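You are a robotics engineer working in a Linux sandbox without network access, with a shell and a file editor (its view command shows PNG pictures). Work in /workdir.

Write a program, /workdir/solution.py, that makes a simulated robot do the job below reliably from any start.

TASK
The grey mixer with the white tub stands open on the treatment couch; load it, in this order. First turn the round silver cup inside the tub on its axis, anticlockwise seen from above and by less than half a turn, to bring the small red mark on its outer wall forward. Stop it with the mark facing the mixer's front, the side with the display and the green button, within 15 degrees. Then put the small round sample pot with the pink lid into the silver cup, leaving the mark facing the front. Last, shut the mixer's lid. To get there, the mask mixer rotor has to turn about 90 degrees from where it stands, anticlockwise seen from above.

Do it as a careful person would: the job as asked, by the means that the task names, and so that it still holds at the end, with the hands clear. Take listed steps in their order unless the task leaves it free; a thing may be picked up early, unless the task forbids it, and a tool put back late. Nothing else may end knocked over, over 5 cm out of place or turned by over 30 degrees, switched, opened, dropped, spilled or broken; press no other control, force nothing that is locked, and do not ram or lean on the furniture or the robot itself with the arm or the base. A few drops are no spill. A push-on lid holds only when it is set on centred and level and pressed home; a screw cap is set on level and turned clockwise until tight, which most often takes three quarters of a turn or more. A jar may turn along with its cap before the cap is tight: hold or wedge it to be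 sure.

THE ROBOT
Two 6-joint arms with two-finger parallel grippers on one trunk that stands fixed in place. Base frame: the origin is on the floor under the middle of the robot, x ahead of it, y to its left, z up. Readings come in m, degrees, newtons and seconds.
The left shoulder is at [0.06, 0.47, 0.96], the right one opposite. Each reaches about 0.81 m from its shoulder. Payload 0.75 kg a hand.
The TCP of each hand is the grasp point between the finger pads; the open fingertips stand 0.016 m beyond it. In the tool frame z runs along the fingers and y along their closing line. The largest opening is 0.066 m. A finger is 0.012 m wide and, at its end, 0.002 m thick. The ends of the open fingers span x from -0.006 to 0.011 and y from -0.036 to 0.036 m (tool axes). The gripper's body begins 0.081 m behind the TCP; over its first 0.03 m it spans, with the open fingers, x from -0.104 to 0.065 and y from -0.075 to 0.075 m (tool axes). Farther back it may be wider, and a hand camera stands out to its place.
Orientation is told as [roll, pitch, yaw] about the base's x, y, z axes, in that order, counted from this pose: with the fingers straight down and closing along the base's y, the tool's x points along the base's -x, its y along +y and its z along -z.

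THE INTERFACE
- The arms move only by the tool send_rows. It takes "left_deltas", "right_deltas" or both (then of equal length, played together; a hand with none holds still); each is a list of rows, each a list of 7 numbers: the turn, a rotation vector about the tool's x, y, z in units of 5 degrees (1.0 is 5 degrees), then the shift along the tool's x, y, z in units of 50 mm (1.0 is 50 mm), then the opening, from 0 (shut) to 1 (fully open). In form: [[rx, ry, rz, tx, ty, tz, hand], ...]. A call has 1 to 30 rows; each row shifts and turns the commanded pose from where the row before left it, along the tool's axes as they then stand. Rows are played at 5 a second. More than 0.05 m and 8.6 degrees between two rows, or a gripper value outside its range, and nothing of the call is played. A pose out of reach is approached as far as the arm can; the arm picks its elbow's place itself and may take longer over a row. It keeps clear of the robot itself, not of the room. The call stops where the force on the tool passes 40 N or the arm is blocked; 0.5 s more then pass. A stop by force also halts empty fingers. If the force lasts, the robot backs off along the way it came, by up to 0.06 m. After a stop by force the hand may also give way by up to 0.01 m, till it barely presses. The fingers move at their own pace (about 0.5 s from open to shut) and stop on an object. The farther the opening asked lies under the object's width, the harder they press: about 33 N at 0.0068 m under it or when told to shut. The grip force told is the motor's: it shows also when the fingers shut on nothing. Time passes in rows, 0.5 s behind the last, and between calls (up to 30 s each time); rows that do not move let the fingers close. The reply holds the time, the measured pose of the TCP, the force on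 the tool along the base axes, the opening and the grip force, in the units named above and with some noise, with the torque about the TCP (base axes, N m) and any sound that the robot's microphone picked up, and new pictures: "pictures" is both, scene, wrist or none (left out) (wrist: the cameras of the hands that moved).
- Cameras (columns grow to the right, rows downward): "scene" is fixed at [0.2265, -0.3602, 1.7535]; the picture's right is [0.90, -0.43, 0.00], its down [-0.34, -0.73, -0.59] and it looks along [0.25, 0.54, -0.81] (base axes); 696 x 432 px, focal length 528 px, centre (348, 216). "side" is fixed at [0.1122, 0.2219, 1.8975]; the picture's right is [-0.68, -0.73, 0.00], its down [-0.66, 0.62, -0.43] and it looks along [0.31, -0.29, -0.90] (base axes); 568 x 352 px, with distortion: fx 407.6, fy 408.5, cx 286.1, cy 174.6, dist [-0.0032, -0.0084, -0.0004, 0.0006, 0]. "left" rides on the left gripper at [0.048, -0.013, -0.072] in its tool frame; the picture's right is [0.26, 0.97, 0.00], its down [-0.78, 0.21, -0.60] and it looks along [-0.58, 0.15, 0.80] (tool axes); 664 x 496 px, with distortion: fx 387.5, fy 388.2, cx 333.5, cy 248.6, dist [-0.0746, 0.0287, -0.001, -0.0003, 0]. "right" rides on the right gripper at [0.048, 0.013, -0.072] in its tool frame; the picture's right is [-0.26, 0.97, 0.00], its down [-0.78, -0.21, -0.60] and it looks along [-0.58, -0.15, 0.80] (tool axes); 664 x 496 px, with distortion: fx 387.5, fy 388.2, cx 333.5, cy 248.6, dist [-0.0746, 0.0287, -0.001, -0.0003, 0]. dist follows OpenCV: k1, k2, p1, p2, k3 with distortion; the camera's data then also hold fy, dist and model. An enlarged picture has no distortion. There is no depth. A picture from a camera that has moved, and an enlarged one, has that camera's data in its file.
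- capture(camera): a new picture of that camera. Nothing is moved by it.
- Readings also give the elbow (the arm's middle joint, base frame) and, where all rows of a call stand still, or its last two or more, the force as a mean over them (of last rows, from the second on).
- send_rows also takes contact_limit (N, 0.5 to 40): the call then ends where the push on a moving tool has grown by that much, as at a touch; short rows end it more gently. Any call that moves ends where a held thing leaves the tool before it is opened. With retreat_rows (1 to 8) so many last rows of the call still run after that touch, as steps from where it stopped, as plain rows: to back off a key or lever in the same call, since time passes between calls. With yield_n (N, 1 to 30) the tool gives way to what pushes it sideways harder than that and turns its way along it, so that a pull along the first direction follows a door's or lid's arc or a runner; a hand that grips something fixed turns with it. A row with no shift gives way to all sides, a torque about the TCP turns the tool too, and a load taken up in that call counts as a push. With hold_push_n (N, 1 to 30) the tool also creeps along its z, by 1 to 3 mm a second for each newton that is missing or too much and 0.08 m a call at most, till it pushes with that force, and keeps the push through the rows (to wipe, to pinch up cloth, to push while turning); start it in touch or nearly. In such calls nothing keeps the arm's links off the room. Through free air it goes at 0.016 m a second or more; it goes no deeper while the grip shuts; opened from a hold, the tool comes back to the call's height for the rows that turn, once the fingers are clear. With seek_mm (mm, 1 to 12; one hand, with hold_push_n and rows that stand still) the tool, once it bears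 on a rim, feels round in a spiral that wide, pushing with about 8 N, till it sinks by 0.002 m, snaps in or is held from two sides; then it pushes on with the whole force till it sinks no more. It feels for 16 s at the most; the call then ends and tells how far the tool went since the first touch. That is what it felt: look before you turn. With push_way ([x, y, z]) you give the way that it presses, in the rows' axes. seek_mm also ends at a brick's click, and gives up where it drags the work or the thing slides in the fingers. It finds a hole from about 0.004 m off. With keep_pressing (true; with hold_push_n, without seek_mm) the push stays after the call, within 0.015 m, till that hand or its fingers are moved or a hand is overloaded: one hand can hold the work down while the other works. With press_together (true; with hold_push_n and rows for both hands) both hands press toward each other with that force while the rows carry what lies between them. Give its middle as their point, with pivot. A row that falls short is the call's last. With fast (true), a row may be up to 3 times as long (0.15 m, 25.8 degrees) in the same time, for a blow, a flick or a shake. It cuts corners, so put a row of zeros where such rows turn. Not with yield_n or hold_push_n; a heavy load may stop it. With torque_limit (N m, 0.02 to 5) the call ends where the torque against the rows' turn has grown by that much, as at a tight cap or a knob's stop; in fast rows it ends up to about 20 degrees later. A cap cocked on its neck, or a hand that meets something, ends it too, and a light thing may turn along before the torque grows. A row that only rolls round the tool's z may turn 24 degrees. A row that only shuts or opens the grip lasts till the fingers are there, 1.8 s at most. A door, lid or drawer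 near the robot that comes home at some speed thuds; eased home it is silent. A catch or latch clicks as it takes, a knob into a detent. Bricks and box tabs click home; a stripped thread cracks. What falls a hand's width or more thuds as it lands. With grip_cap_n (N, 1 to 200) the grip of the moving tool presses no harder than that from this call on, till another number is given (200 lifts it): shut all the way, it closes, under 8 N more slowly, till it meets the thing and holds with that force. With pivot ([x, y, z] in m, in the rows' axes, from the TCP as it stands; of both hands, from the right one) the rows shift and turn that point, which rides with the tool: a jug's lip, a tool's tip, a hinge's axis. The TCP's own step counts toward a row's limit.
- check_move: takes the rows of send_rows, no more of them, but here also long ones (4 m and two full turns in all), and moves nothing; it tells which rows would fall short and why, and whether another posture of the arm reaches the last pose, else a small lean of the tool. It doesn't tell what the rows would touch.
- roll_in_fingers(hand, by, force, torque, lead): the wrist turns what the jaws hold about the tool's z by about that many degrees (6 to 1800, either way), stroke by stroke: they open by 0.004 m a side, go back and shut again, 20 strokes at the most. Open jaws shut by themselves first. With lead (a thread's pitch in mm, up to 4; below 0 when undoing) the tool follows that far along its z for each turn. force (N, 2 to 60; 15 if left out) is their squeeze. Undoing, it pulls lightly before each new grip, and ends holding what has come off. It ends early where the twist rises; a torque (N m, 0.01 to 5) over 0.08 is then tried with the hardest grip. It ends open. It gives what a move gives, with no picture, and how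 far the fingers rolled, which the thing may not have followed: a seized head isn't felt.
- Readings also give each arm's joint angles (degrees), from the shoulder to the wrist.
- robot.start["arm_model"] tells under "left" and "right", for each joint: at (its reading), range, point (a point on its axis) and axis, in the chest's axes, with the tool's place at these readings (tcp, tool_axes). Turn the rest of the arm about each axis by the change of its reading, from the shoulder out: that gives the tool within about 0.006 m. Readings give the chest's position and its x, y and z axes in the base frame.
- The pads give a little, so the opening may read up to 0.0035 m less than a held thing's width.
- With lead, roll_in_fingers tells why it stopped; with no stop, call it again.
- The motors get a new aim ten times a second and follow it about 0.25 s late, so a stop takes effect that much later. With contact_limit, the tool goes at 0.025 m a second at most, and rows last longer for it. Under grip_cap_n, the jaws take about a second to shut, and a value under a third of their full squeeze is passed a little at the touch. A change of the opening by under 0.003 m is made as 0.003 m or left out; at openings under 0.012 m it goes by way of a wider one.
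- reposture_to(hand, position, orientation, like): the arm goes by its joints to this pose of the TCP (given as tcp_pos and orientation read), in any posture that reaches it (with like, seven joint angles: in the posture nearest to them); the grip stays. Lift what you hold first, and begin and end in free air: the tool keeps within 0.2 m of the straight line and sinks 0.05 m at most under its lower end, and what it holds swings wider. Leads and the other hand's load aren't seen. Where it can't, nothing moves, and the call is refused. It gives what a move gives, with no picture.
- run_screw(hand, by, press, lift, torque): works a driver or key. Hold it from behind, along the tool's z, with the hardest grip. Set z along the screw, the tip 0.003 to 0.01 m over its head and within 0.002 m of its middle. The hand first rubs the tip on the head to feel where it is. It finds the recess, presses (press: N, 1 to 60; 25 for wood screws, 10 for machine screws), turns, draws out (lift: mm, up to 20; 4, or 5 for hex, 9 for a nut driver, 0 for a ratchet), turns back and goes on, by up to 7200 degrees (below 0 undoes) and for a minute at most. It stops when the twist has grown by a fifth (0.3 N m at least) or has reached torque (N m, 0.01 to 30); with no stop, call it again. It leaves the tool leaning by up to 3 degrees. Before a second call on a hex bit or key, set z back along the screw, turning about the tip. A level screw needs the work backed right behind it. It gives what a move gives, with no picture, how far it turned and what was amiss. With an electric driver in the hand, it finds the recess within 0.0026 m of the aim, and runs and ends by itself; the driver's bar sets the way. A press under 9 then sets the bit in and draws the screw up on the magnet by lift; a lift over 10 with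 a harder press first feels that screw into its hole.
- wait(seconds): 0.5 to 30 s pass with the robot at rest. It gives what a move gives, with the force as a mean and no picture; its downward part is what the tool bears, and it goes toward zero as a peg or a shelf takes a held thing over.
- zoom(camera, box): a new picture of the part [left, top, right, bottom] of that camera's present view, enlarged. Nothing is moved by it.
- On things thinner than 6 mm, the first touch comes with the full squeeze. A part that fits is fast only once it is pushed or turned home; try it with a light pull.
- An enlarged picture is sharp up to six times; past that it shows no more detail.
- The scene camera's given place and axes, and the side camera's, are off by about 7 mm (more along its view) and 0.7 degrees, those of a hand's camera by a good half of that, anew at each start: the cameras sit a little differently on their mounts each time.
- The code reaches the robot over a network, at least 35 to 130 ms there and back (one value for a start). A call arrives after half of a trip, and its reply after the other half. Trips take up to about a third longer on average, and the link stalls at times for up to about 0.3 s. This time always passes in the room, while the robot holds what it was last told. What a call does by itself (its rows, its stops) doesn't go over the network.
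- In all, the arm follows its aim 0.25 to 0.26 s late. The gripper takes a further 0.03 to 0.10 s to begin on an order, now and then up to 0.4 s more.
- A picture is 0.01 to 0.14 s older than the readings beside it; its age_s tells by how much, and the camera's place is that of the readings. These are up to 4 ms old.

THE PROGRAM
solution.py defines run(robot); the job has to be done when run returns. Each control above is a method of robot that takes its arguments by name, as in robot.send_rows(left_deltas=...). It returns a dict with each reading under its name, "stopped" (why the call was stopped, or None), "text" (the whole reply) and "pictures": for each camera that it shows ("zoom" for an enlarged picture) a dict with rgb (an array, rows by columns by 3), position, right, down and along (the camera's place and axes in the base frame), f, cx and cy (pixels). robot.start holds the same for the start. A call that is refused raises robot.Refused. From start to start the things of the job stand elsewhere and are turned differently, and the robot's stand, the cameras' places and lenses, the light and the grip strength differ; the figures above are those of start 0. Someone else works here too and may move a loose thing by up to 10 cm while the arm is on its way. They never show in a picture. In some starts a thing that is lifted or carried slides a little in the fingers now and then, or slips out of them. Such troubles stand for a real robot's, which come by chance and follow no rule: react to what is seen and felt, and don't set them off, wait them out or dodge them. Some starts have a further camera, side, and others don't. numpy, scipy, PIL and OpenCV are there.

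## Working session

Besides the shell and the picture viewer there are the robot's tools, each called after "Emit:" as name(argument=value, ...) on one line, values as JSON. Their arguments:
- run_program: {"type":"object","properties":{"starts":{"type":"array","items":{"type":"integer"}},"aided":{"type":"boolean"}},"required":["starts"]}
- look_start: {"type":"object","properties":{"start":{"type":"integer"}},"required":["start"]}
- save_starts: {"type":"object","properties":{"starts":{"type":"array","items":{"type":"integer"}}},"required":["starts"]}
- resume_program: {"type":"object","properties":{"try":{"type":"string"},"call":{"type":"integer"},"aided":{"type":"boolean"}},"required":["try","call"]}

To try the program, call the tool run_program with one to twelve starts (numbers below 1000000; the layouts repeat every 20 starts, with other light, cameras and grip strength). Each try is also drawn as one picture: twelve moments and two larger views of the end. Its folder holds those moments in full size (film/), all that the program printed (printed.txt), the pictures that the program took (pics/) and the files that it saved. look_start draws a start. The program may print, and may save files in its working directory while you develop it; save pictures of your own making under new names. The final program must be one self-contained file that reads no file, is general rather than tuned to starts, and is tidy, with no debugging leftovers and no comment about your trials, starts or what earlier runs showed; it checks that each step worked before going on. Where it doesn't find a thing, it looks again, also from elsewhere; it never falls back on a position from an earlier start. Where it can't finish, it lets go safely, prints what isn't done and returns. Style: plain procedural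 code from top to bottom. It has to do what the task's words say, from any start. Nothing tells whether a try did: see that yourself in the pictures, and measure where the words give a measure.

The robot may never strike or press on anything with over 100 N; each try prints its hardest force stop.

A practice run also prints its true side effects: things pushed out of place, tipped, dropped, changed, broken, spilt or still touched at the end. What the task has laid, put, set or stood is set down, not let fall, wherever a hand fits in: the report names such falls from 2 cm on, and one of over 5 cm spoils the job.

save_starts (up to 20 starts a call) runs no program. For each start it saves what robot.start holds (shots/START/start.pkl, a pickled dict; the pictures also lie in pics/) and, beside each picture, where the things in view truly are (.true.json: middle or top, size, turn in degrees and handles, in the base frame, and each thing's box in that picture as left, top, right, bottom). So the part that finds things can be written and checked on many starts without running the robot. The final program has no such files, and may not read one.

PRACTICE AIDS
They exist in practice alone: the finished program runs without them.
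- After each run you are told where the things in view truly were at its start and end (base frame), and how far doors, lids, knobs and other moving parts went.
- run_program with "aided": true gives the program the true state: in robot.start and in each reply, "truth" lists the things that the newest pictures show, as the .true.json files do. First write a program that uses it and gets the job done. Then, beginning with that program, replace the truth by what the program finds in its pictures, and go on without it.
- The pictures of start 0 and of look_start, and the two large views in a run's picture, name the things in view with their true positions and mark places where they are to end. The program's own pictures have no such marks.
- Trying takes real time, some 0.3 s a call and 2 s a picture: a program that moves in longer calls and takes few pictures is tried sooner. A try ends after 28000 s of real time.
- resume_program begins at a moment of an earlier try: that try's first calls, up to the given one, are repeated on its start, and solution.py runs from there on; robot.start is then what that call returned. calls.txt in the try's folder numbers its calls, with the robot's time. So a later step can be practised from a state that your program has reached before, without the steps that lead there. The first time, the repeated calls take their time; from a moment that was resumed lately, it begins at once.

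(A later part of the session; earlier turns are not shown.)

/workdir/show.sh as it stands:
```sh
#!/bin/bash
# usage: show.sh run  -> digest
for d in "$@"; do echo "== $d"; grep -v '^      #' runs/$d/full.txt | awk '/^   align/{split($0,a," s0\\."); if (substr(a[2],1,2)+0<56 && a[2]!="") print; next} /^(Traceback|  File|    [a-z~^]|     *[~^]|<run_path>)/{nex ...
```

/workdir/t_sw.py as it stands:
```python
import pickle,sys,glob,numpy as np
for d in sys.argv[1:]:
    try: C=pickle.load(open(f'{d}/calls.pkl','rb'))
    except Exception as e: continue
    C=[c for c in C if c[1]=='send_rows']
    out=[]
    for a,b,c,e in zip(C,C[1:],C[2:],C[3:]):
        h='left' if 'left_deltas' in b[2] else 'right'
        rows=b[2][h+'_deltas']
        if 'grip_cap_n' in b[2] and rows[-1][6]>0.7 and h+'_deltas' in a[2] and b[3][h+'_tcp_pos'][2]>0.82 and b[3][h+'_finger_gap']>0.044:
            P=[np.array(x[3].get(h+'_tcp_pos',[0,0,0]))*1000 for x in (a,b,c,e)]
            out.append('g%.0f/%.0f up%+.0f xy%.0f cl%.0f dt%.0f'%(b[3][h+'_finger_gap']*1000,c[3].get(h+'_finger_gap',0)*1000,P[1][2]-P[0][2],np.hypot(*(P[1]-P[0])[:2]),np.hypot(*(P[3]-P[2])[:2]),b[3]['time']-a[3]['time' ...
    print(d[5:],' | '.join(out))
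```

```bash
cd /workdir && cat src/c_plan.py
```

```text
# ---------------------------------------------------------------- planning

def plan_view(job, hand, eye, target):
    """A tool pose whose camera looks at target from as near to eye as the arm can get."""
    arm = job.arms[hand]
    eye, target = apply(job.mixer, eye), apply(job.mixer, target)
    pulls, headings = grid(np.arange(0, 0.31, 0.03), np.arange(0, 360, 15)).T
    eyes = eye + pulls[:, None] * unit((arm.shoulder - eye) * [1, 1, 0])
    along = unit(target - eyes)
    right = unit(np.cross(turn("z", headings)[..., 0], along))
    cameras = pose(np.stack([right, np.cross(along, right), along], -1) @ turn("x", -8), eyes)
    poses = cameras @ inv(arm.mount)
    way = abs(joints_for(arm, poses) - joints_for(arm, where(arm))).sum(1)
    costs = path_costs(job, hand, poses[:, None], FULL_GAP, 0.03, 0.05) + 100 * pulls + way / 200
    if not np.isfinite(costs.min()):
        raise Setback("no place to look from")
    return poses[costs.argmin()]


def swung(job, tool, angles):
    """A tool pose carried round the cup's axis."""
    return job.mixer @ pose(turn("z", angles), [0, 0, 0]) @ inv(job.mixer) @ tool


def plan_stroke(job, hand, angle):
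    """The first pose of a swing with the fingertips inside the cup, in up to four strokes.

    The tips go well below the rim, where they could jam, but stay above a pot in the cup. The
    fingers are centred where they pass the rim; they taper, so the deeper, the less they spread.
    """
    leans, towards, headings = np.r_[grid([0], [0], HEADINGS),
                                     grid([4, 8, 12, 16, 20], np.arange(75, 286, 15), HEADINGS)].T
    rotations = leaning(leans, towards, headings)
    counts = range(int(abs(angle) // 65) + 1, min(4, int(abs(angle) // 25) + 1) + 1)
    choices = [(0.015, 3), (0.012, 7)] if job.pot_carried else [(0.018, 0), (0.015, 3), (0.012, 7)]
    best = SimpleNamespace(cost=np.inf)
    for (depth, price), count in product(choices, counts):
        if best.cost < price + count / 2 + 1:
            continue
        depths = depth + np.maximum(0, 0.03 * abs(rotations[:, 2, 1]) - 0.003)
        at_rim = FINGERTIP - np.c_[0 * depths, 0.015 * rotations[:, 2, 1], depths]
        middles = job.mixer @ pose(rotations, [0, 0, CUP_Z]) @ pose(np.eye(3), -at_rim)
        stroke = angle / count
        swings = [swung(job, middles, part * stroke) for part in (-0.5, -0.17, 0.17, 0.5)]
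        paths = np.stack([backed_off(swings[0], 0.09), *swings, backed_off(swings[-1], 0.09)], 1)
        costs = path_costs(job, hand, paths, 0.069 - 0.8 * depth, 0.001, 0.012)
        costs += (leans / 12) ** 2 + count / 2 + price
        k = costs.argmin()
        if costs[k] < best.cost:
            best = SimpleNamespace(cost=costs[k], hand=hand, first=swings[0][k], stroke=stroke,
                                   count=count, spread=0.0745 - 0.8 * depths[k])
    return best


def holds(job, foot):
    """Tool poses, by lean and heading, that hold the pot where it stands on foot."""
    leans, headings = grid(LEANS, HEADINGS).T
    rotations = job.mixer[:3, :3] @ leaning(leans, headings, headings)
    raised = TIP_ABOVE_FOOT + 0.005 * abs(np.sin(np.radians(leans)))
    poses = placed(rotations, FINGERTIP - [0, 0, 0.005], foot + np.outer(raised + 0.005, [0, 0, 1]))
    return poses.reshape(len(LEANS), len(HEADINGS), 4, 4)


def best_by_lean(job, hand, poses, gap, distances):
    """For each lean, the lowest cost of any heading, and that pose."""
    paths = np.stack([backed_off(poses.reshape(-1, 4, 4), each) for each in distances], 1)
    costs = path_costs(job, hand, paths, gap).reshape(poses.shape[:2]) + (LEANS[:, None] / 20) ** 2
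    return costs.min(1), poses[np.arange(len(LEANS)), costs.argmin(1)]


def couch_holds(job, hand, foot):
    return best_by_lean(job, hand, holds(job, foot), PICK_GAP, (0, 0.03, 0.06, 0.09))


def cup_holds(job, hand):
    """Like couch_holds, with the fingers passing through the middle of the cup's mouth.

    An arm at the end of its reach may have to stop a little above the floor.
    """
    options = []
    for hover in (0, 0.003, 0.006, 0.009, 0.012, 0.015, 0.018, 0.024, 0.03):
        poses = holds(job, apply(job.mixer, [0, 0, CUP_FLOOR_Z + hover]))
        tips = apply(poses, FINGERTIP * [0.5, 0, 1])
        inside = np.maximum(CUP_Z - tips[..., 2], 0.018)
        mouth = tips + poses[..., :3, 2] * (inside / poses[..., 2, 2])[..., None]
        poses[..., :2, 3] += job.mixer[:2, 3] - mouth[..., :2]
        costs, poses = best_by_lean(job, hand, poses, SLIM_GAP, (0, 0.03, 0.07, 0.11))
        costs += hover / 0.003 + (hover / 0.015) ** 4
        options.append((np.where(abs(LEANS) <= 35, costs, np.inf), poses))
    costs, poses = (np.array(part) for part in zip(*options))
    return costs.min(0), poses[costs.argmin(0), np.arange(len(LEANS))]


def pair_up(hand, take, put):
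    """The best way to take the pot and put it down again. A change of lean tilts it a little."""
    tilt = abs(LEANS[:, None] - LEANS)
    costs = np.where(tilt <= 20, take[0][:, None] + put[0] + (tilt / 6) ** 2, np.inf)
    i, j = np.unravel_index(costs.argmin(), costs.shape)
    raised = shift(z=0.01 * np.sin(np.radians(tilt[i, j])))
    return SimpleNamespace(cost=costs[i, j], hand=hand, take=take[1][i], put=raised @ put[1][j],
                           spot=None)


def plan_carry(job, foot):
    """Carry the pot straight into the cup, or to a spot by the mixer from where that is easy."""
    takes = {hand: couch_holds(job, hand, foot) for hand in HANDS}
    into_cup = {hand: cup_holds(job, hand) for hand in HANDS}
    plans = [pair_up(hand, takes[hand], into_cup[hand]) for hand in HANDS]
    side = np.sign(apply(inv(job.mixer), foot)[1])
    if min(plan.cost for plan in plans) > 6:
        for x, y in grid([-0.08, -0.05], [0.125, 0.14, 0.16, 0.19, 0.21]):
            spot = apply(job.mixer, [x, side * y, COUCH_Z])
            if norm(spot - foot) < 0.03:
                continue
            there = {hand: couch_holds(job, hand, spot) for hand in HANDS}
            onward = min(pair_up(hand, there[hand], into_cup[hand]).cost for hand in HANDS)
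            for hand in HANDS:
                plan = pair_up(hand, takes[hand], there[hand])
                plan.cost, plan.spot = 3.5 + onward + plan.cost / 2 - 20 * x, spot
                plans.append(plan)
    best = min(plans, key=lambda plan: plan.cost)
    if not np.isfinite(best.cost):
        raise Setback("no way to carry the pot from where it lies")
    return best


def plan_push(job, hand):
    """The cost and the tool poses that bring the shut fingers behind the lid and push it home."""
    side = 1 if hand == "left" else -1
    angles = np.r_[job.lid, job.lid, np.linspace(job.lid, 0, 9)]
    part = np.r_[0, 0, np.linspace(0, 1, 9)]
    on_lid = np.c_[np.full(11, -0.122), np.full(11, side * 0.056), LID_OVER + 0.008 * (1 - part)]
    on_lid[:2] += [[0, side * 0.07, 0.025], [0, 0, 0.025]]
    tips = apply(job.mixer, apply(lid_frame(angles), on_lid[:, None])[:, 0])
    first, last, behind, heading = grid([45, 55, 65, 75], [20, 30, 45], [-10, 0, 15, 30],
                                        np.arange(0, 360, 30)).T[..., None]
    towards = side * (90 - behind * (1 - part))
    rotations = leaning(first + (last - first) * part, towards, towards + heading)
    paths = placed(job.mixer[:3, :3] @ rotations, FINGERTIP, tips)
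    joints = joints_for(job.arms[hand], paths)
    usable = within_limits(joints).all(1) & (abs(np.diff(joints, axis=1)) < 30).all((1, 2))
    if not usable.any():
        return np.inf, None
    room = np.min([clearance(job, hand, paths[usable, k], None, angle)
                   for k, angle in enumerate(angles)], 0)
    costs = ((np.maximum(0, 0.035 - room) / 0.01) ** 2
             + (np.maximum(0, 50 - joints[usable][..., 2].min(1)) / 15) ** 2
             + (last[usable, 0] / 30) ** 2 + ((behind[usable, 0] - 15) / 20) ** 2
             + abs(joints[usable][..., [3, 5]]).max(1).sum(1) / 200)
    costs[room < 0.012] = np.inf
    return costs.min(), paths[usable][costs.argmin()]


def plan_route(job, hand, goal):
    """Tool poses that lead to a goal well clear of everything, rising and drawing in if need be."""
    arm = job.arms[hand]
    ends = np.array([where(arm), goal])
    end_room = clearance(job, hand, ends, arm.gap)

    def leg(first, last):
        return np.linspace(first, last, int(abs(last - first).max() // 2) + 2)

    def risk(joints):
        poses = links_for(arm, joints[::2])[2]
        from_ends = norm(poses[:, None, :3, 3] - ends[:, :3, 3], axis=2)
        wanted = np.minimum(0.03, (end_room - 0.003 + 0.15 * from_ends).min(1))
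        lowest = np.minimum(0.85, (ends[:, 2, 3] - 0.004 + 0.3 * from_ends).min(1))
        room = clearance(job, hand, poses, arm.gap)
        if (room < min(0.004, end_room.min() - 0.003)).any() or (poses[:, 2, 3] < lowest).any():
            return np.inf
        return 40 * max(0, (wanted - room).max())

    def exits(end):
        found = []
        ways = [[0, 0, 1], -end[:3, 2], job.mixer[:3, :3] @ unit(np.array([-0.5, 0, 1]))]
        moves = [np.multiply(way, rise) for rise in (0.04, 0.09, 0.16) for way in ways]
        for move in [np.zeros(3), *moves]:
            climb = joints_for(arm, np.array([end, *line(end, shift(*move) @ end, 0.01)]))
            if within_limits(climb[2:]).all():
                for drawn_in in (0, 0.25, 0.5, 0.75, 1):
                    top = climb[-1] + drawn_in * (JOINTS_AT_REST - climb[-1]) * [0, 1, 1, 1, 1, 0]
                    joints = np.r_[climb, leg(climb[-1], top)]
                    found.append((norm(move) + 0.4 * drawn_in + risk(joints), joints))
        return found

    direct = leg(*joints_for(arm, ends))
    best_cost, best = risk(direct), direct
    pairs = product(*map(exits, ends)) if best_cost > 0.04 else []
    for out, back in sorted(pairs, key=lambda pair: pair[0][0] + pair[1][0]):
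        if out[0] + back[0] >= best_cost:
            break
        across = leg(out[1][-1], back[1][-1])
        cost = out[0] + back[0] + risk(across)
        if cost < best_cost:
            best_cost, best = cost, np.r_[out[1], across, back[1][::-1]]
    if not np.isfinite(best_cost):
        raise Setback(f"no clear way for the {hand} hand")
    return links_for(arm, best)[2]
```

```bash
cd /workdir && sed -n 1,480p src/d_act.py
```

```text
# ---------------------------------------------------------------- moving

def note(job, reply):
    """Keep what a reply tells about the arms."""
    for hand, arm in job.arms.items():
        if hand + "_tcp_pos" in reply:
            rotation = Rotation.from_euler("xyz", reply[hand + "_orientation"], degrees=True)
            arm.read = pose(rotation.as_matrix() @ FINGERS_DOWN, reply[hand + "_tcp_pos"])
            arm.gap, arm.upthrust = reply[hand + "_finger_gap"], reply[hand + "_force"][2]


def slack(arm, poses):
    """The middle and the half width of the joint commands that leave the soft arm at some poses."""
    out = norm(poses[..., :2, 3] - arm.shoulder[:2], axis=-1, keepdims=True)
    return joints_for(arm, poses) - out * SAG_PER_REACH, FRICTION_LAG + out * LAG_PER_REACH


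def send(job, hand, poses, **limits):
    """Move through some poses. Returns why the arm stopped early, or None.

    Friction makes each joint trail its command, so each is led by that much the way it goes.
    """
    arm = job.arms[hand]
    joints, lags = slack(arm, np.array([where(arm), *poses]))
    lead = np.clip(arm.aim - joints[0], -lags[0], lags[0])
    aims = [joints[0] + lead]
    for lag, before, after in zip(lags[1:], joints, joints[1:]):
        lead = np.clip(lead + 30 * (after - before), -lag, lag)
        if abs(before + lead - aims[-1]).max() > 0.5:
            aims.append(before + lead)
        aims.append(after + lead)
    arm.aim, aims = aims[-1], links_for(arm, np.array(aims))[2]
    steps = [inv(before) @ after for first, last in zip(aims, aims[1:])
             for before, after in pairwise([first, *line(first, last, 0.049, 8.5)])]
    rows = [np.r_[turn_vector(step[:3, :3]) / 5, step[:3, 3] / 0.05, arm.asked / FULL_GAP].tolist()
            for step in steps]
    for first in range(0, len(rows), 30):
        reply = job.robot.send_rows(**{hand + "_deltas": rows[first:first + 30]}, **limits)
        note(job, reply)
        if reply["stopped"]:
            arm.aim = slack(arm, where(arm))[0]
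            return reply["stopped"]
    return None


def follow(job, hand, poses, **limits):
    stopped = send(job, hand, poses, **limits)
    if stopped:
        job.arms[hand].stops += 1
        raise Setback(f"the {hand} hand was stopped: {stopped}")


def miss(arm, goal):
    """How far the tool is from a goal, a degree counting as a millimetre."""
    error = inv(where(arm)) @ goal
    return max(norm(error[:3, 3]), norm(turn_vector(error[:3, :3])) / 1000)


def reach(job, hand, goal, step=0.02, within=0.002):
    """Go straight to a goal, then make up for what the soft joints leave of the way.

    A tool that has come down on something is not pushed any further, nor a caught one pulled.
    """
    arm = job.arms[hand]
    for _ in range(4):
        follow(job, hand, line(where(arm), goal, step))
        if arm.upthrust < -CAUGHT_FORCE and where(arm)[2, 3] < min(goal[2, 3] - 0.01, TUB_Z):
            send(job, hand, line(where(arm), where(arm) @ inv(goal) @ where(arm), step))
            raise Caught(f"the {hand} hand is caught and does not come up")
        bears = arm.upthrust > BEARING_FORCE and goal[2, 3] < where(arm)[2, 3] < TUB_Z
        if bears or miss(arm, goal) < within:
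            break
    if miss(arm, goal) > within + 0.008:
        raise Setback(f"the {hand} hand does not get to its goal")


def lower(job, hand, goal):
    """Go down slowly to a goal's height, so that a thing that has come to stand is not dragged."""
    arm = job.arms[hand]
    for _ in range(4):
        follow(job, hand, line(where(arm), goal, 0.005))
        if arm.upthrust > BEARING_FORCE or where(arm)[2, 3] < goal[2, 3] + 0.003:
            break
    if where(arm)[2, 3] > goal[2, 3] + 0.01:
        raise Setback(f"the {hand} hand does not get down")


def travel(job, hand, goal, step=0.035, within=0.004):
    arm = job.arms[hand]
    for _ in range(3):
        if miss(arm, goal) < 0.025:
            break
        route = plan_route(job, hand, goal)
        moves = inv(route[:-1]) @ route[1:]
        rows = np.r_[0, np.cumsum(np.maximum(norm(moves[:, :3, 3], axis=1) / step,
                                             norm(turn_vector(moves[:, :3, :3]), axis=1) / 7))]
        stops = np.linspace(0, rows[-1], int(rows[-1]) + 2)[1:] - 1e-9
        follow(job, hand, route[np.searchsorted(rows, stops)])
    if miss(arm, goal) > within:
        reach(job, hand, goal, within=within)


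def set_gap(job, hand, gap, force=200):
    arm = job.arms[hand]
    arm.asked = gap
    follow(job, hand, [where(arm)] * 4, grip_cap_n=force)


def holds_pot(arm):
    return arm.asked == 0 and 0.016 < arm.gap < 0.04


def rest_pose(arm):
    return links_for(arm, JOINTS_AT_REST)[2]


def park(job, hand):
    travel(job, hand, rest_pose(job.arms[hand]), within=0.03)


# ---------------------------------------------------------------- looking

def calibrate(job, hand, picture):
    """Find where a hand's camera truly sits by how it sees the fingertips."""
    arm = job.arms[hand]
    told = inv(arm.read) @ camera_pose(picture)
    fit = locate(view_of(picture, told), lambda eye: finger_outline(arm.gap), np.eye(4),
                 grid([0], *[around(0.011, 0.001)] * 3), (0.3, 0.3, 0.004, 0.004))
    if fit.share > arm.mount_share:
        arm.mount, arm.mount_share = inv(fit.pose) @ told, fit.share


def hand_view(job, hand, closer=None, hues=False):
    """What a hand's camera sees past the fingers; enlarged round a point if one is given."""
    arm = job.arms[hand]
    camera = where(arm) @ arm.mount
    if closer is None:
        picture = job.robot.capture(camera=hand)["pictures"][hand]
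        if arm.mount_share < 0.8 and arm.asked == FULL_GAP:
            calibrate(job, hand, picture)
            camera = where(arm) @ arm.mount
    else:
        whole, (x, y, depth) = job.robot.start["pictures"][hand], apply(inv(camera), closer)
        size = np.array(whole["rgb"].shape[1::-1])
        middle = np.array([whole["cx"], whole["cy"]]) + whole["f"] * np.array([x, y]) / depth
        corner = np.clip(middle - size / 6, 0, size * 2 / 3)
        box = np.r_[corner, corner + size / 3].astype(int).tolist()
        picture = job.robot.zoom(camera=hand, box=box)["pictures"]["zoom"]
    view = view_of(picture, camera, hues)
    for finger in finger_points(arm.gap):
        cover(view, apply(where(arm), finger))
    if holds_pot(arm):
        cover(view, apply(where(arm) @ shift(x=FINGERTIP[0]),
                          ring(0.008, POT_RADIUS + 0.003, POT_RADIUS + 0.003, 12)[:, 0]))
    return view


def find_mixer(job):
    """Search the whole reach for the mixer, with the hands at three places in turn."""
    guesses = [pose(turn("z", yaw), [x, y, 0])
               for x, y, yaw in grid([0.32, 0.56], [-0.39, -0.13, 0.13, 0.39], around(90, 15))]
    trials = grid([-4, 4], around(0.15, 0.01), around(0.15, 0.01), [0])
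    outline, sway = partial(mixer_outline, lid=job.lid), (0.7, 20, 0.3, 0.007)
    for inward in (None, 0, 0.28):
        if inward is None:
            pictures = [job.robot.capture(camera=name)["pictures"][name]
                        for name in job.robot.start["pictures"] if name not in HANDS]
            views = [view_of(picture, camera_pose(picture)) for picture in pictures]
        else:
            for hand, arm in job.arms.items():
                goal = shift(-0.1 * inward, -inward * np.sign(arm.shoulder[1])) @ rest_pose(arm)
                reach(job, hand, goal, within=0.02)
            views = [hand_view(job, name) for name in HANDS]
        fits = []
        for view in views:
            rough = [locate(view, outline, guess, trials, sway) for guess in guesses]
            fits += [locate(view, outline, fit.pose, np.zeros((1, 4)), sway)
                     for fit in sorted(rough, key=merit)[-6:]]
        best = max(fits, key=merit)
        if best.share > 0.62 and best.count > 70:
            yaw = np.degrees(np.arctan2(best.pose[1, 0], best.pose[0, 0]))
            job.mixer = pose(turn("z", yaw), apply(best.pose, [0, 0, CUP_Z]) * [1, 1, 0])
            job.mixer_found = True
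            return
    raise Setback("the mixer is not to be seen")


def align(job, hand, near=False, lids=()):
    """Correct a hand's reading by where its camera sees the mixer.

    The lid is also tried at the given angles.
    """
    arm, view = job.arms[hand], hand_view(job, hand)
    camera = inv(job.mixer) @ view.camera
    step = 0.009 * norm(camera[:3, 3] - [0, 0, CUP_Z])
    if near:
        trials = grid([0], around(0.02, step), around(0.02, step), around(0.008, 0.002))
    else:
        trials = grid(around(6, 3), around(0.06, step), around(0.06, step), around(0.016, 0.008))
    trials[:, 1:] = trials[:, 1:] @ camera[:3, :3].T
    sway = (1, 1, 0.005, 0.005) if near else (3, 3, 0.02, 0.015)
    fits = {lid: locate(view, partial(mixer_outline, lid=lid), job.mixer, trials, sway, 30)
            for lid in (job.lid, *lids)}
    lid = max(fits, key=lambda angle: fits[angle].share)
    fit = locate(view, partial(mixer_outline, lid=lid), fits[lid].pose, np.zeros((1, 4)), sway)
    tool = job.mixer @ inv(fit.pose) @ where(arm)
    twist = tool[:3, :3] @ arm.read[:3, :3].T
    if fit.share < 0.5 or fit.count < 25 or norm(turn_vector(twist)) > 12:
        job.mixer_found = False
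        raise Setback("the mixer is not where it was")
    job.lid, arm.twist, arm.offset = lid, twist, tool[:3, 3] - arm.read[:3, 3]
    if not near and (norm(arm.offset[:2]) > 0.015 or not any(a.aligned for a in job.arms.values())):
        job.mixer[:2, 3] -= arm.offset[:2]
        arm.offset[:2] = 0
        for other in job.arms.values():
            other.aligned = False
    arm.aligned = True


def look_from(job, hand, eye, target):
    """Clear the other hand away and aim this one's camera; both points are in the mixer's frame."""
    park(job, HANDS[hand == "left"])
    job.arms[hand].asked = FULL_GAP
    travel(job, hand, plan_view(job, hand, eye, target), within=0.015)


def look_into_tub(job, hand, azimuth):
    look_from(job, hand, turn("z", azimuth) @ [0.12, 0, 1.12], [0, 0, CUP_Z])
    align(job, hand)


def take_over(job, hand):
    """Make a hand ready to work at the mixer."""
    park(job, HANDS[hand == "left"])
    if not job.arms[hand].aligned:
        look_into_tub(job, hand, 135 if hand == "left" else 200)


def nearer_first(job, point):
    return sorted(HANDS, key=lambda hand: norm(apply(job.mixer, point) - job.arms[hand].shoulder))


def find_mark(job):
    """The mark's azimuth, looked for from several sides."""
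    hand = nearer_first(job, [0, 0, CUP_Z])[0]
    for azimuth in (job.mark + 20 * np.sign(135 - job.mark), 135, 180, 90, 225, 45, 280):
        look_into_tub(job, hand, azimuth)
        mark = mark_in(hand_view(job, hand, apply(job.mixer, [0, 0, CUP_Z])), job.mixer)
        if mark is not None:
            job.mark = mark
            return mark
    raise Setback("the red mark is not to be seen")


def find_pot(job):
    """Where the pot stands on the couch, looked for all round the mixer, from its last place on."""
    places = [(0, 0.2), (-0.03, 0.13), (0.03, 0.3), (0, -0.2), (0.14, 0.16), (0, 0.42),
              (-0.03, -0.13), (0, -0.36), (0.14, -0.16), (0.2, 0), (-0.2, 0)]
    targets = [np.array([x, y, COUCH_Z]) for x, y in places]
    if job.pot is not None:
        last = apply(inv(job.mixer), job.pot)
        targets = [last, *sorted(targets, key=lambda target: norm(target - last))]
    for target in targets:
        hand = nearer_first(job, target)[0]
        take_over(job, hand)
        look_from(job, hand, target + [-0.06, 0.2 * target[1], 0.32], target)
        foot = pot_in(hand_view(job, hand, hues=True), apply(job.mixer, target), 0.2)
        if foot is not None and mixer_distance(apply(inv(job.mixer), foot), job.lid) > 0:
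            job.pot = foot
            return foot
    raise Setback("the pot is not to be seen")


def pot_is_in_cup(job):
    hand = nearer_first(job, [0, 0, CUP_Z])[0]
    floor = apply(job.mixer, [0, 0, CUP_FLOOR_Z])
    for azimuth in (160, 220):
        look_into_tub(job, hand, azimuth)
        foot = pot_in(hand_view(job, hand, hues=True), floor, 0.04)
        if foot is not None and norm(foot - floor) < CUP_INNER - POT_RADIUS + 0.004:
            return True
    return False


# ---------------------------------------------------------------- the three steps

def swing_cup(job, plan):
    """Spread the fingers against the cup's inner wall and swing it round, stroke by stroke."""
    hand, arm = plan.hand, job.arms[plan.hand]
    take_over(job, hand)
    arm.asked = NARROW_GAP
    travel(job, hand, backed_off(plan.first, 0.09))
    align(job, hand, near=True)
    for _ in range(plan.count):
        reach(job, hand, backed_off(plan.first, 0.03), within=0.003)
        align(job, hand, near=True)
        reach(job, hand, plan.first, 0.01, 0.002)
        set_gap(job, hand, plan.spread)
        if arm.gap > plan.spread - 0.002:
            follow(job, hand, [shift(z=-0.005) @ where(arm)])
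        angles = np.linspace(0, plan.stroke, int(abs(plan.stroke) / 4) + 2)
        follow(job, hand, swung(job, where(arm), angles[1:]))
        set_gap(job, hand, NARROW_GAP)
        job.mark += plan.stroke
        reach(job, hand, backed_off(swung(job, plan.first, plan.stroke), 0.03), 0.01, 0.007)
    reach(job, hand, where(arm) @ shift(z=-0.06), within=0.01)


def turn_cup(job, tolerance=MARK_TOLERANCE):
    for _ in range(5):
        rest = wrap(MARK_FRONT - ASKED_TURN - find_mark(job)) + ASKED_TURN
        if abs(rest) <= tolerance:
            return
        plan = min((plan_stroke(job, hand, rest) for hand in HANDS), key=lambda each: each.cost)
        if not np.isfinite(plan.cost):
            raise Setback("no hand reaches into the cup")
        swing_cup(job, plan)
    raise Setback("the mark does not come to the front")


def take_pot(job, plan):
    """Pick the pot up, looking at it twice on the way. Returns whether it is in the fingers."""
    hand, arm = plan.hand, job.arms[plan.hand]
    take_over(job, hand)
    arm.asked = PICK_GAP
    travel(job, hand, backed_off(plan.take, 0.09))
    grasp, planned = plan.take, job.pot
    for height in (0.03, 0):
        seen = pot_in(hand_view(job, hand, hues=True), job.pot, 0.04)
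        if seen is None:
            return False
        job.pot, grasp = seen, shift(*(seen - planned)) @ plan.take
        if norm(seen - planned) > 0.02 and clearance(job, hand, grasp[None], PICK_GAP)[0] < 0.01:
            return False
        reach(job, hand, backed_off(grasp, height), 0.012, 0.002)
    set_gap(job, hand, 0, GRIP_FORCE)
    arm.taken_at = grasp
    job.pot_carried = holds_pot(arm)
    follow(job, hand, line(where(arm), backed_off(grasp, 0.03), 0.012))
    reach(job, hand, backed_off(grasp, 0.09), 0.012, 0.01)
    return holds_pot(arm)


def set_down(job, hand, put):
    """Lower the pot onto the couch or into the cup, and let go of it."""
    arm, into_cup = job.arms[hand], norm(put[:2, 3] - job.mixer[:2, 3]) < CUP_INNER
    travel(job, hand, backed_off(put, 0.11), 0.025)
    for height in (0.06, 0.03):
        if not holds_pot(arm):
            raise Setback("the pot has slipped out of the fingers")
        if into_cup:
            align(job, hand, near=True)
        reach(job, hand, backed_off(put, height), 0.012, 0.004)
    lower(job, hand, put)
    set_gap(job, hand, arm.gap + (0.008 if into_cup else 0.02))
    arm.taken_at = None
    if not into_cup:
        job.pot, job.pot_carried = np.r_[put[:2, 3], COUCH_Z], False
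    reach(job, hand, backed_off(put, 0.03), 0.006, 0.01)
    reach(job, hand, backed_off(put, 0.11), 0.015, 0.01)


def load_pot(job):
    for _ in range(8):
        if job.pot_carried and pot_is_in_cup(job):
            turn_cup(job, 2 * MARK_TOLERANCE)
            return
        plan = plan_carry(job, find_pot(job))
        job.pot_carried = False
        if take_pot(job, plan):
            set_down(job, plan.hand, plan.put)
    raise Setback("the pot does not get into the cup")


def shut_lid(job):
    for _ in range(3):
        costs = {hand: plan_push(job, hand)[0] for hand in HANDS}
        hand = min(costs, key=costs.get)
        if not np.isfinite(costs[hand]):
            raise Setback("no hand reaches behind the lid")
        take_over(job, hand)
        arm, path = job.arms[hand], plan_push(job, hand)[1]
        arm.asked = 0
        travel(job, hand, path[0])
        reach(job, hand, path[1], within=0.004)
        steps = np.interp(np.arange(len(path)), [len(path) - 4, len(path) - 2], [0.006, 0.0013])
        if not send(job, hand, [each for k in range(1, len(path) - 1)
                                for each in line(path[k], path[k + 1], steps[k], 3)]):
            pressed_home = shift(z=-0.012) @ path[-1]
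            send(job, hand, line(where(arm), pressed_home, 0.003), contact_limit=LID_PRESS)
        job.lid = 0
        reach(job, hand, backed_off(where(arm), 0.07), within=0.015)
        look_from(job, hand, [-0.15, 0.2 if hand == "left" else -0.2, 1.08], [-0.02, 0, CUP_Z])
        align(job, hand, lids=(2, 4, 7, 10, 15, 20, 30, 40, 50, 60, 70, 80, 85, 90))
        if job.lid <= 2:
            return
    raise Setback("the lid does not stay shut")


# ---------------------------------------------------------------- the job

def clear_hands(job):
    """Put back what is held, back out of the mixer and take both hands to their rest."""
    if job.mixer is None:
        return
    for hand, arm in job.arms.items():
        try:
            if arm.taken_at is not None and holds_pot(arm):
                reach(job, hand, where(arm) @ shift(z=-max(0, 0.93 - arm.read[2, 3])), within=0.02)
                set_down(job, hand, arm.taken_at)
            arm.taken_at, arm.aligned = None, False
            if arm.read[2, 3] < 0.91:
                set_gap(job, hand, min(arm.asked, SLIM_GAP) or SLIM_GAP)
                reach(job, hand, backed_off(where(arm), 0.03), 0.01, 0.015)
                reach(job, hand, where(arm) @ shift(z=-0.05), within=0.02)
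            park(job, hand)
        except (Setback, job.robot.Refused) as trouble:
            print(f"The {hand} hand could not be cleared: {trouble}")


def work_through(job, steps):
    """Do the steps in their order, striking each off the list; after a setback, begin it afresh."""
    setbacks = 0
    while steps and setbacks < 12:
        name, step = steps[0]
        try:
            if not job.mixer_found:
                find_mixer(job)
            step(job)
            del steps[0]
        except (Setback, job.robot.Refused) as trouble:
            print(f"Setback ({name}): {trouble}")
            setbacks += 1
            clear_hands(job)
    clear_hands(job)


def run(robot):
    job = SimpleNamespace(robot=robot, arms={}, mixer=None, mixer_found=False, lid=85,
                          mark=MARK_FRONT - ASKED_TURN, pot=None, pot_carried=False)
    for hand in HANDS:
        shoulder = np.add(robot.start["chest position"], robot.start["arm_model"][hand]["point"][1])
        job.arms[hand] = SimpleNamespace(shoulder=shoulder, twist=np.eye(3), offset=np.zeros(3),
                                         aligned=False, mount_share=-1, asked=FULL_GAP,
                                         taken_at=None, stops=0)
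    note(job, robot.start)
    for hand, arm in job.arms.items():
        arm.aim = slack(arm, where(arm))[0]
        calibrate(job, hand, robot.start["pictures"][hand])

    steps = [("turn the cup's mark to the front", turn_cup),
             ("put the sample pot into the cup", load_pot),
             ("shut the lid", shut_lid)]
    try:
        work_through(job, steps)
    except Caught as trouble:
        print(f"Stopped: {trouble}")
    print("Not done: " + "; ".join(name for name, _ in steps) if steps else "Done.")
```

Emit:
run_program(starts=[161,145,132,149,169,133], aided=true)

```text
start 161: the program ran to its end; ended at 179 s after 85 calls; force stops 0; side effects: none; picture: runs/021_start161/film.png
truly, at the start (base frame, m): mask mixer rotor middle [0.453, 0.028, 0.813], turned to 180.0 degrees (shut 0.0, open 360.0); sample pot of cream middle [0.375, 0.126, 0.749], turned 17.0 degrees; mask mixer rotor cup top [0.453, 0.028, 0.802], turned 135.0 degrees; mask mixer lid middle [0.508, 0.083, 0.98], turned to 85.0 degrees (shut 0.0, open 100.0)
truly, at the end (base frame, m): mask mixer rotor middle [0.453, 0.028, 0.813], turned to 274.0 degrees (shut 0.0, open 360.0); sample pot of cream middle [0.461, 0.022, 0.812], turned 38.0 degrees; mask mixer rotor cup top [0.453, 0.028, 0.802], turned -131.0 degrees; mask mixer lid middle [0.451, 0.027, 0.898], turned to -0.0 degrees (shut 0.0, open 100.0)
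truly, parts that move: mask mixer rotor turns from 0 (shut) to 360 (open) degrees: 180 at the start, 180 to 275.8 on the way, 274 at the end; mask mixer lid turns from 0 (shut) to 100 (open) degrees: 85 at the start, -0 to 85 on the way, -0 at the end; mask mixer start button slides from 0 (shut) to 3 (open) mm: -0 at the start, -0 to -0 on the way, -0 at the end
Done.
END t=179 calls=85 cpu=37

start 145: the program ran to its end; ended at 184 s after 88 calls; force stops 0; side effects: none; picture: runs/021_start145/film.png
truly, at the start (base frame, m): mask mixer rotor middle [0.49, -0.05, 0.813], turned to 180.0 degrees (shut 0.0, open 360.0); sample pot of cream middle [0.475, 0.09, 0.749], turned 26.0 degrees; mask mixer rotor cup top [0.49, -0.05, 0.802], turned 90.0 degrees; mask mixer lid middle [0.568, -0.05, 0.98], turned to 85.0 degrees (shut 0.0, open 100.0); mask mixer start button middle [0.364, -0.098, 0.785], slid to -0.0 (shut 0.0, open 0.003)
truly, at the end (base frame, m): mask mixer rotor middle [0.49, -0.05, 0.813], turned to 274.0 degrees (shut 0.0, open 360.0); sample pot of cream middle [0.497, -0.059, 0.812], turned 67.0 degrees; mask mixer rotor cup top [0.49, -0.05, 0.802], turned -176.0 degrees; mask mixer lid middle [0.488, -0.05, 0.898], turned to -0.0 degrees (shut 0.0, open 100.0)
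truly, parts that move: mask mixer rotor turns from 0 (shut) to 360 (open) degrees: 180 at the start, 180 to 274.3 on the way, 274 at the end; mask mixer lid turns from 0 (shut) to 100 (open) degrees: 85 at the start, -0 to 85 on the way, -0 at the end; mask mixer start button slides from 0 (shut) to 3 (open) mm: -0 at the start, -0 to -0 on the way, -0 at the end
Done.
END t=184 calls=88 cpu=35

start 132: the program ran to its end; ended at 492 s after 251 calls; force stops 2, the hardest at 40 N; side effects: none; picture: runs/021_start132/film.png
truly, at the start (base frame, m): mask mixer rotor middle [0.49, -0.05, 0.813], turned to 180.0 degrees (shut 0.0, open 360.0); sample pot of cream middle [0.56, 0.211, 0.749], turned -63.0 degrees; mask mixer rotor cup top [0.49, -0.05, 0.802], turned 90.0 degrees; mask mixer lid middle [0.568, -0.05, 0.98], turned to 85.0 degrees (shut 0.0, open 100.0)
truly, at the end (base frame, m): mask mixer rotor middle [0.491, -0.05, 0.813], turned to 268.1 degrees (shut 0.0, open 360.0); sample pot of cream middle [0.495, -0.066, 0.812], turned -32.0 degrees; mask mixer rotor cup top [0.491, -0.05, 0.802], turned 178.0 degrees; mask mixer lid middle [0.488, -0.05, 0.898], turned to -0.0 degrees (shut 0.0, open 100.0)
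truly, parts that move: mask mixer rotor turns from 0 (shut) to 360 (open) degrees: 180 at the start, 110.6 to 277.2 on the way, 268.1 at the end; mask mixer lid turns from 0 (shut) to 100 (open) degrees: 85 at the start, -0 to 85 on the way, -0 at the end; mask mixer start button slides from 0 (shut) to 3 (open) mm: -0 at the start, -0 to -0 on the way, -0 at the end
Setback (turn the cup's mark to the front): the right hand was stopped: stopped in row 4 (right hand): the force on the tool passed its limit at 40 N (the readings are from after the stop); the commanded pose is now the measured one
Setback (turn the cup's mark to the front): the right hand was stopped: stopped in row 5 (right hand): the force on the tool passed its limit at 40 N (the readings are from after the stop); the commanded pose is now the measured one
Done.
END t=492 calls=251 cpu=72

start 149: the program ran to its end; ended at 221 s after 104 calls; force stops 0; side effects: none; picture: runs/021_start149/film.png
truly, at the start (base frame, m): mask mixer rotor middle [0.523, -0.042, 0.813], turned to 180.0 degrees (shut 0.0, open 360.0); sample pot of cream middle [0.424, 0.057, 0.749], turned -85.0 degrees; mask mixer rotor cup top [0.523, -0.042, 0.802], turned 135.0 degrees; mask mixer lid middle [0.579, 0.013, 0.98], turned to 85.0 degrees (shut 0.0, open 100.0)
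truly, at the end (base frame, m): mask mixer rotor middle [0.523, -0.042, 0.813], turned to 268.0 degrees (shut 0.0, open 360.0); sample pot of cream middle [0.527, -0.037, 0.812], turned -37.0 degrees; mask mixer rotor cup top [0.523, -0.042, 0.802], turned -137.0 degrees; mask mixer lid middle [0.522, -0.044, 0.898], turned to -0.0 degrees (shut 0.0, open 100.0)
truly, parts that move: mask mixer rotor turns from 0 (shut) to 360 (open) degrees: 180 at the start, 180 to 268 on the way, 268 at the end; mask mixer lid turns from 0 (shut) to 100 (open) degrees: 85 at the start, -0 to 85.2 on the way, -0 at the end; mask mixer start button slides from 0 (shut) to 3 (open) mm: -0 at the start, -0 to -0 on the way, -0 at the end
Done.
END t=221 calls=104 cpu=36

start 169: the program ran to its end; ended at 246 s after 114 calls; force stops 0; side effects: none; picture: runs/021_start169/film.png
truly, at the start (base frame, m): mask mixer rotor middle [0.523, -0.042, 0.813], turned to 180.0 degrees (shut 0.0, open 360.0); sample pot of cream middle [0.424, 0.057, 0.749], turned -85.0 degrees; mask mixer rotor cup top [0.523, -0.042, 0.802], turned 135.0 degrees; mask mixer lid middle [0.579, 0.013, 0.98], turned to 85.0 degrees (shut 0.0, open 100.0)
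truly, at the end (base frame, m): mask mixer rotor middle [0.523, -0.042, 0.813], turned to 267.7 degrees (shut 0.0, open 360.0); sample pot of cream middle [0.526, -0.04, 0.812], turned -79.0 degrees; mask mixer rotor cup top [0.523, -0.042, 0.802], turned -137.0 degrees; mask mixer lid middle [0.522, -0.044, 0.898], turned to -0.0 degrees (shut 0.0, open 100.0)
truly, parts that move: mask mixer rotor turns from 0 (shut) to 360 (open) degrees: 180 at the start, 180 to 267.8 on the way, 267.7 at the end; mask mixer lid turns from 0 (shut) to 100 (open) degrees: 85 at the start, -0 to 85 on the way, -0 at the end; mask mixer start button slides from 0 (shut) to 3 (open) mm: -0 at the start, -0 to -0 on the way, -0 at the end
Done.
END t=246 calls=114 cpu=43

start 133: the program ran to its end; ended at 186 s after 83 calls; force stops 0; side effects: none; picture: runs/021_start133/film.png
truly, at the start (base frame, m): mask mixer rotor middle [0.44, -0.05, 0.813], turned to 180.0 degrees (shut 0.0, open 360.0); sample pot of cream middle [0.523, 0.227, 0.749], turned -3.0 degrees; mask mixer rotor cup top [0.44, -0.05, 0.802], turned 90.0 degrees; mask mixer lid middle [0.518, -0.05, 0.98], turned to 85.0 degrees (shut 0.0, open 100.0)
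truly, at the end (base frame, m): mask mixer rotor middle [0.44, -0.05, 0.813], turned to 267.9 degrees (shut 0.0, open 360.0); sample pot of cream middle [0.451, -0.059, 0.812], turned 76.0 degrees; mask mixer rotor cup top [0.44, -0.05, 0.802], turned 178.0 degrees; mask mixer lid middle [0.438, -0.05, 0.898], turned to -0.0 degrees (shut 0.0, open 100.0)
truly, parts that move: mask mixer rotor turns from 0 (shut) to 360 (open) degrees: 180 at the start, 180 to 268.3 on the way, 267.9 at the end; mask mixer lid turns from 0 (shut) to 100 (open) degrees: 85 at the start, -0 to 85 on the way, -0 at the end; mask mixer start button slides from 0 (shut) to 3 (open) mm: -0 at the start, -0 to -0 on the way, -0 at the end
Done.
END t=186 calls=83 cpu=36
```

```bash
cd /workdir && python t_sw.py runs/021_* 2>&1 | head -80; ./show.sh 021_start132 | head -150
```

```text
021_start132 g47/48 up+1 xy1 cl1 dt6 | g50/52 up+1 xy0 cl1 dt6 | g50/51 up+0 xy1 cl1 dt7 | g50/50 up+4 xy2 cl3 dt6 | g48/50 up+3 xy3 cl0 dt7 | g50/51 up+0 xy0 cl0 dt7 | g49/50 up+2 xy1 cl1 dt6 | g49/50 up+2 xy1 cl1 dt6 | g52/52 up+4 xy1 cl0 dt6 | g48/51 up-0 xy0 cl1 dt7 | g49/50 up+0 xy1 cl1 dt7 | g50/50 up+5 xy3 cl1 dt6 | g51/51 up+2 xy1 cl1 dt6
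021_start133 g54/55 up+1 xy1 cl1 dt6 | g50/51 up+2 xy2 cl1 dt6
021_start145 g49/50 up+2 xy2 cl1 dt7 | g49/49 up+0 xy0 cl0 dt6 | g48/48 up+2 xy3 cl2 dt7
021_start149 g50/52 up+1 xy2 cl4 dt6 | g52/52 up+1 xy2 cl1 dt6 | g50/50 up+1 xy1 cl2 dt6 | g50/50 up+1 xy2 cl2 dt6
021_start161 g49/50 up-1 xy1 cl2 dt6 | g50/51 up+0 xy1 cl2 dt6 | g52/53 up+4 xy1 cl3 dt6
021_start169 g51/52 up-1 xy1 cl1 dt6 | g51/51 up+0 xy1 cl1 dt6 | g57/58 up+1 xy1 cl1 dt2 | g50/50 up+1 xy2 cl2 dt6
== 021_start132
MIXER [ 0.485 -0.058] yaw -0.7 [0.49, -0.05, 0.8] ['0.97', '0.95']
MARK #6 241.5 true 90.0
SWING right 3.4 2 -30.8 lean 12@ 240 hd 185 cl  4 b 44 r-144 z0.836
MARK #35 None true 29.099999999999994
MARK #38 None true 29.099999999999994
MARK #41 None true 29.099999999999994
MARK #44 None true 29.099999999999994
MARK #47 None true 29.099999999999994
MARK #50 27.5 true 29.099999999999994
SWING right 5.2 4 38.1 lean 12@ 206 hd 140 cl  5 b 41 r -94 z0.836
Setback (turn the cup's mark to the front): the right hand was stopped: stopped in row 4 (right hand): the force on the tool passed its limit at 40 N (the readings are fr
MARK #75 236.5 true 77.19999999999999
SWING right 4.1 2 -28.2 lean 12@ 239 hd 184 cl  5 b 43 r-143 z0.836
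MARK #101 None true 20.599999999999994
MARK #104 None true 20.599999999999994
MARK #107 None true 20.599999999999994
MARK #110 None true 20.599999999999994
MARK #113 None true 20.599999999999994
MARK #116 20.5 true 20.599999999999994
SWING right 6.3 4 39.9 lean 12@ 205 hd 140 cl  4 b 41 r -93 z0.836
Setback (turn the cup's mark to the front): the right hand was stopped: stopped in row 5 (right hand): the force on the tool passed its limit at 40 N (the readings are fr
MARK #142 73.5 true 73.30000000000001
SWING right 6.3 4 26.6 lean 12@ 212 hd 156 cl  6 b 43 r-111 z0.836
MARK #188 187.0 true 187.2
SWING right 2.7 1 -7.0 lean 16@ 198 hd 183 cl  8 b 49 r-133 z0.837
MARK #205 177.0 true 178.10000000000002
POT #211 [0.568, 0.2195, 0.7348] [0.56, 0.211, 0.749] 0 ['43/0.91p', '24/0.50', '19/0.40', '13/0.60']
CARRY left 15.4 lean 30@  80 hd  80 cl177 b 52 r -79 z0.757 -> lean 30@ 110 hd 110 cl  4 b 33 r-153 z0.837 None
POT #214 [0.5637, 0.2178, 0.7335] [0.56, 0.211, 0.749] 0 ['39/0.82p']
POT #217 [0.563, 0.217, 0.7363] [0.56, 0.211, 0.749] 0 ['41/0.85p']
POT #239 [0.4963, -0.0671, 0.8011] [0.495, -0.066, 0.812] 0 ['43/0.90p']
MARK #241 178.5 true 178.10000000000002
LID
Done.
END t=492 calls=251 cpu=72
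#68 t122.8 r n13 [0.4907, -0.0444, 0.8379] F [-8.5, -9.1, -0.1] g 0.0504 0.0 q [45, 49, 0, 54, -3, 61, -99] R 167.1 L 84.9 P [0.56, 0.211, 0.749] stopped in row 4 (right hand): the force on the tool passed its limit at 40 N (the readings are from after t
#135 t253.9 r n13 [0.4896, -0.0429, 0.8371] F [-12.6, -12.3, -0.3] g 0.0496 0.1 q [45, 50, 0, 54, -2, 61, -102] R 163.5 L 84.9 P [0.56, 0.211, 0.749] stopped in row 5 (right hand): the force on the tool passed its limit at 40 N (the readings are from aft
#247 t475.6 r n6 [0.4509, -0.1124, 0.9193] F [-14.9, -9.5, -4.1] g 0.0 25.2 q [36, 28, 0, 78, 18, 60, 28] R 268.1 L -0.0 P [0.495, -0.066, 0.812] stopped in row 5 (right hand): the force on the tool changed by as much as was asked; the commanded pose now
```

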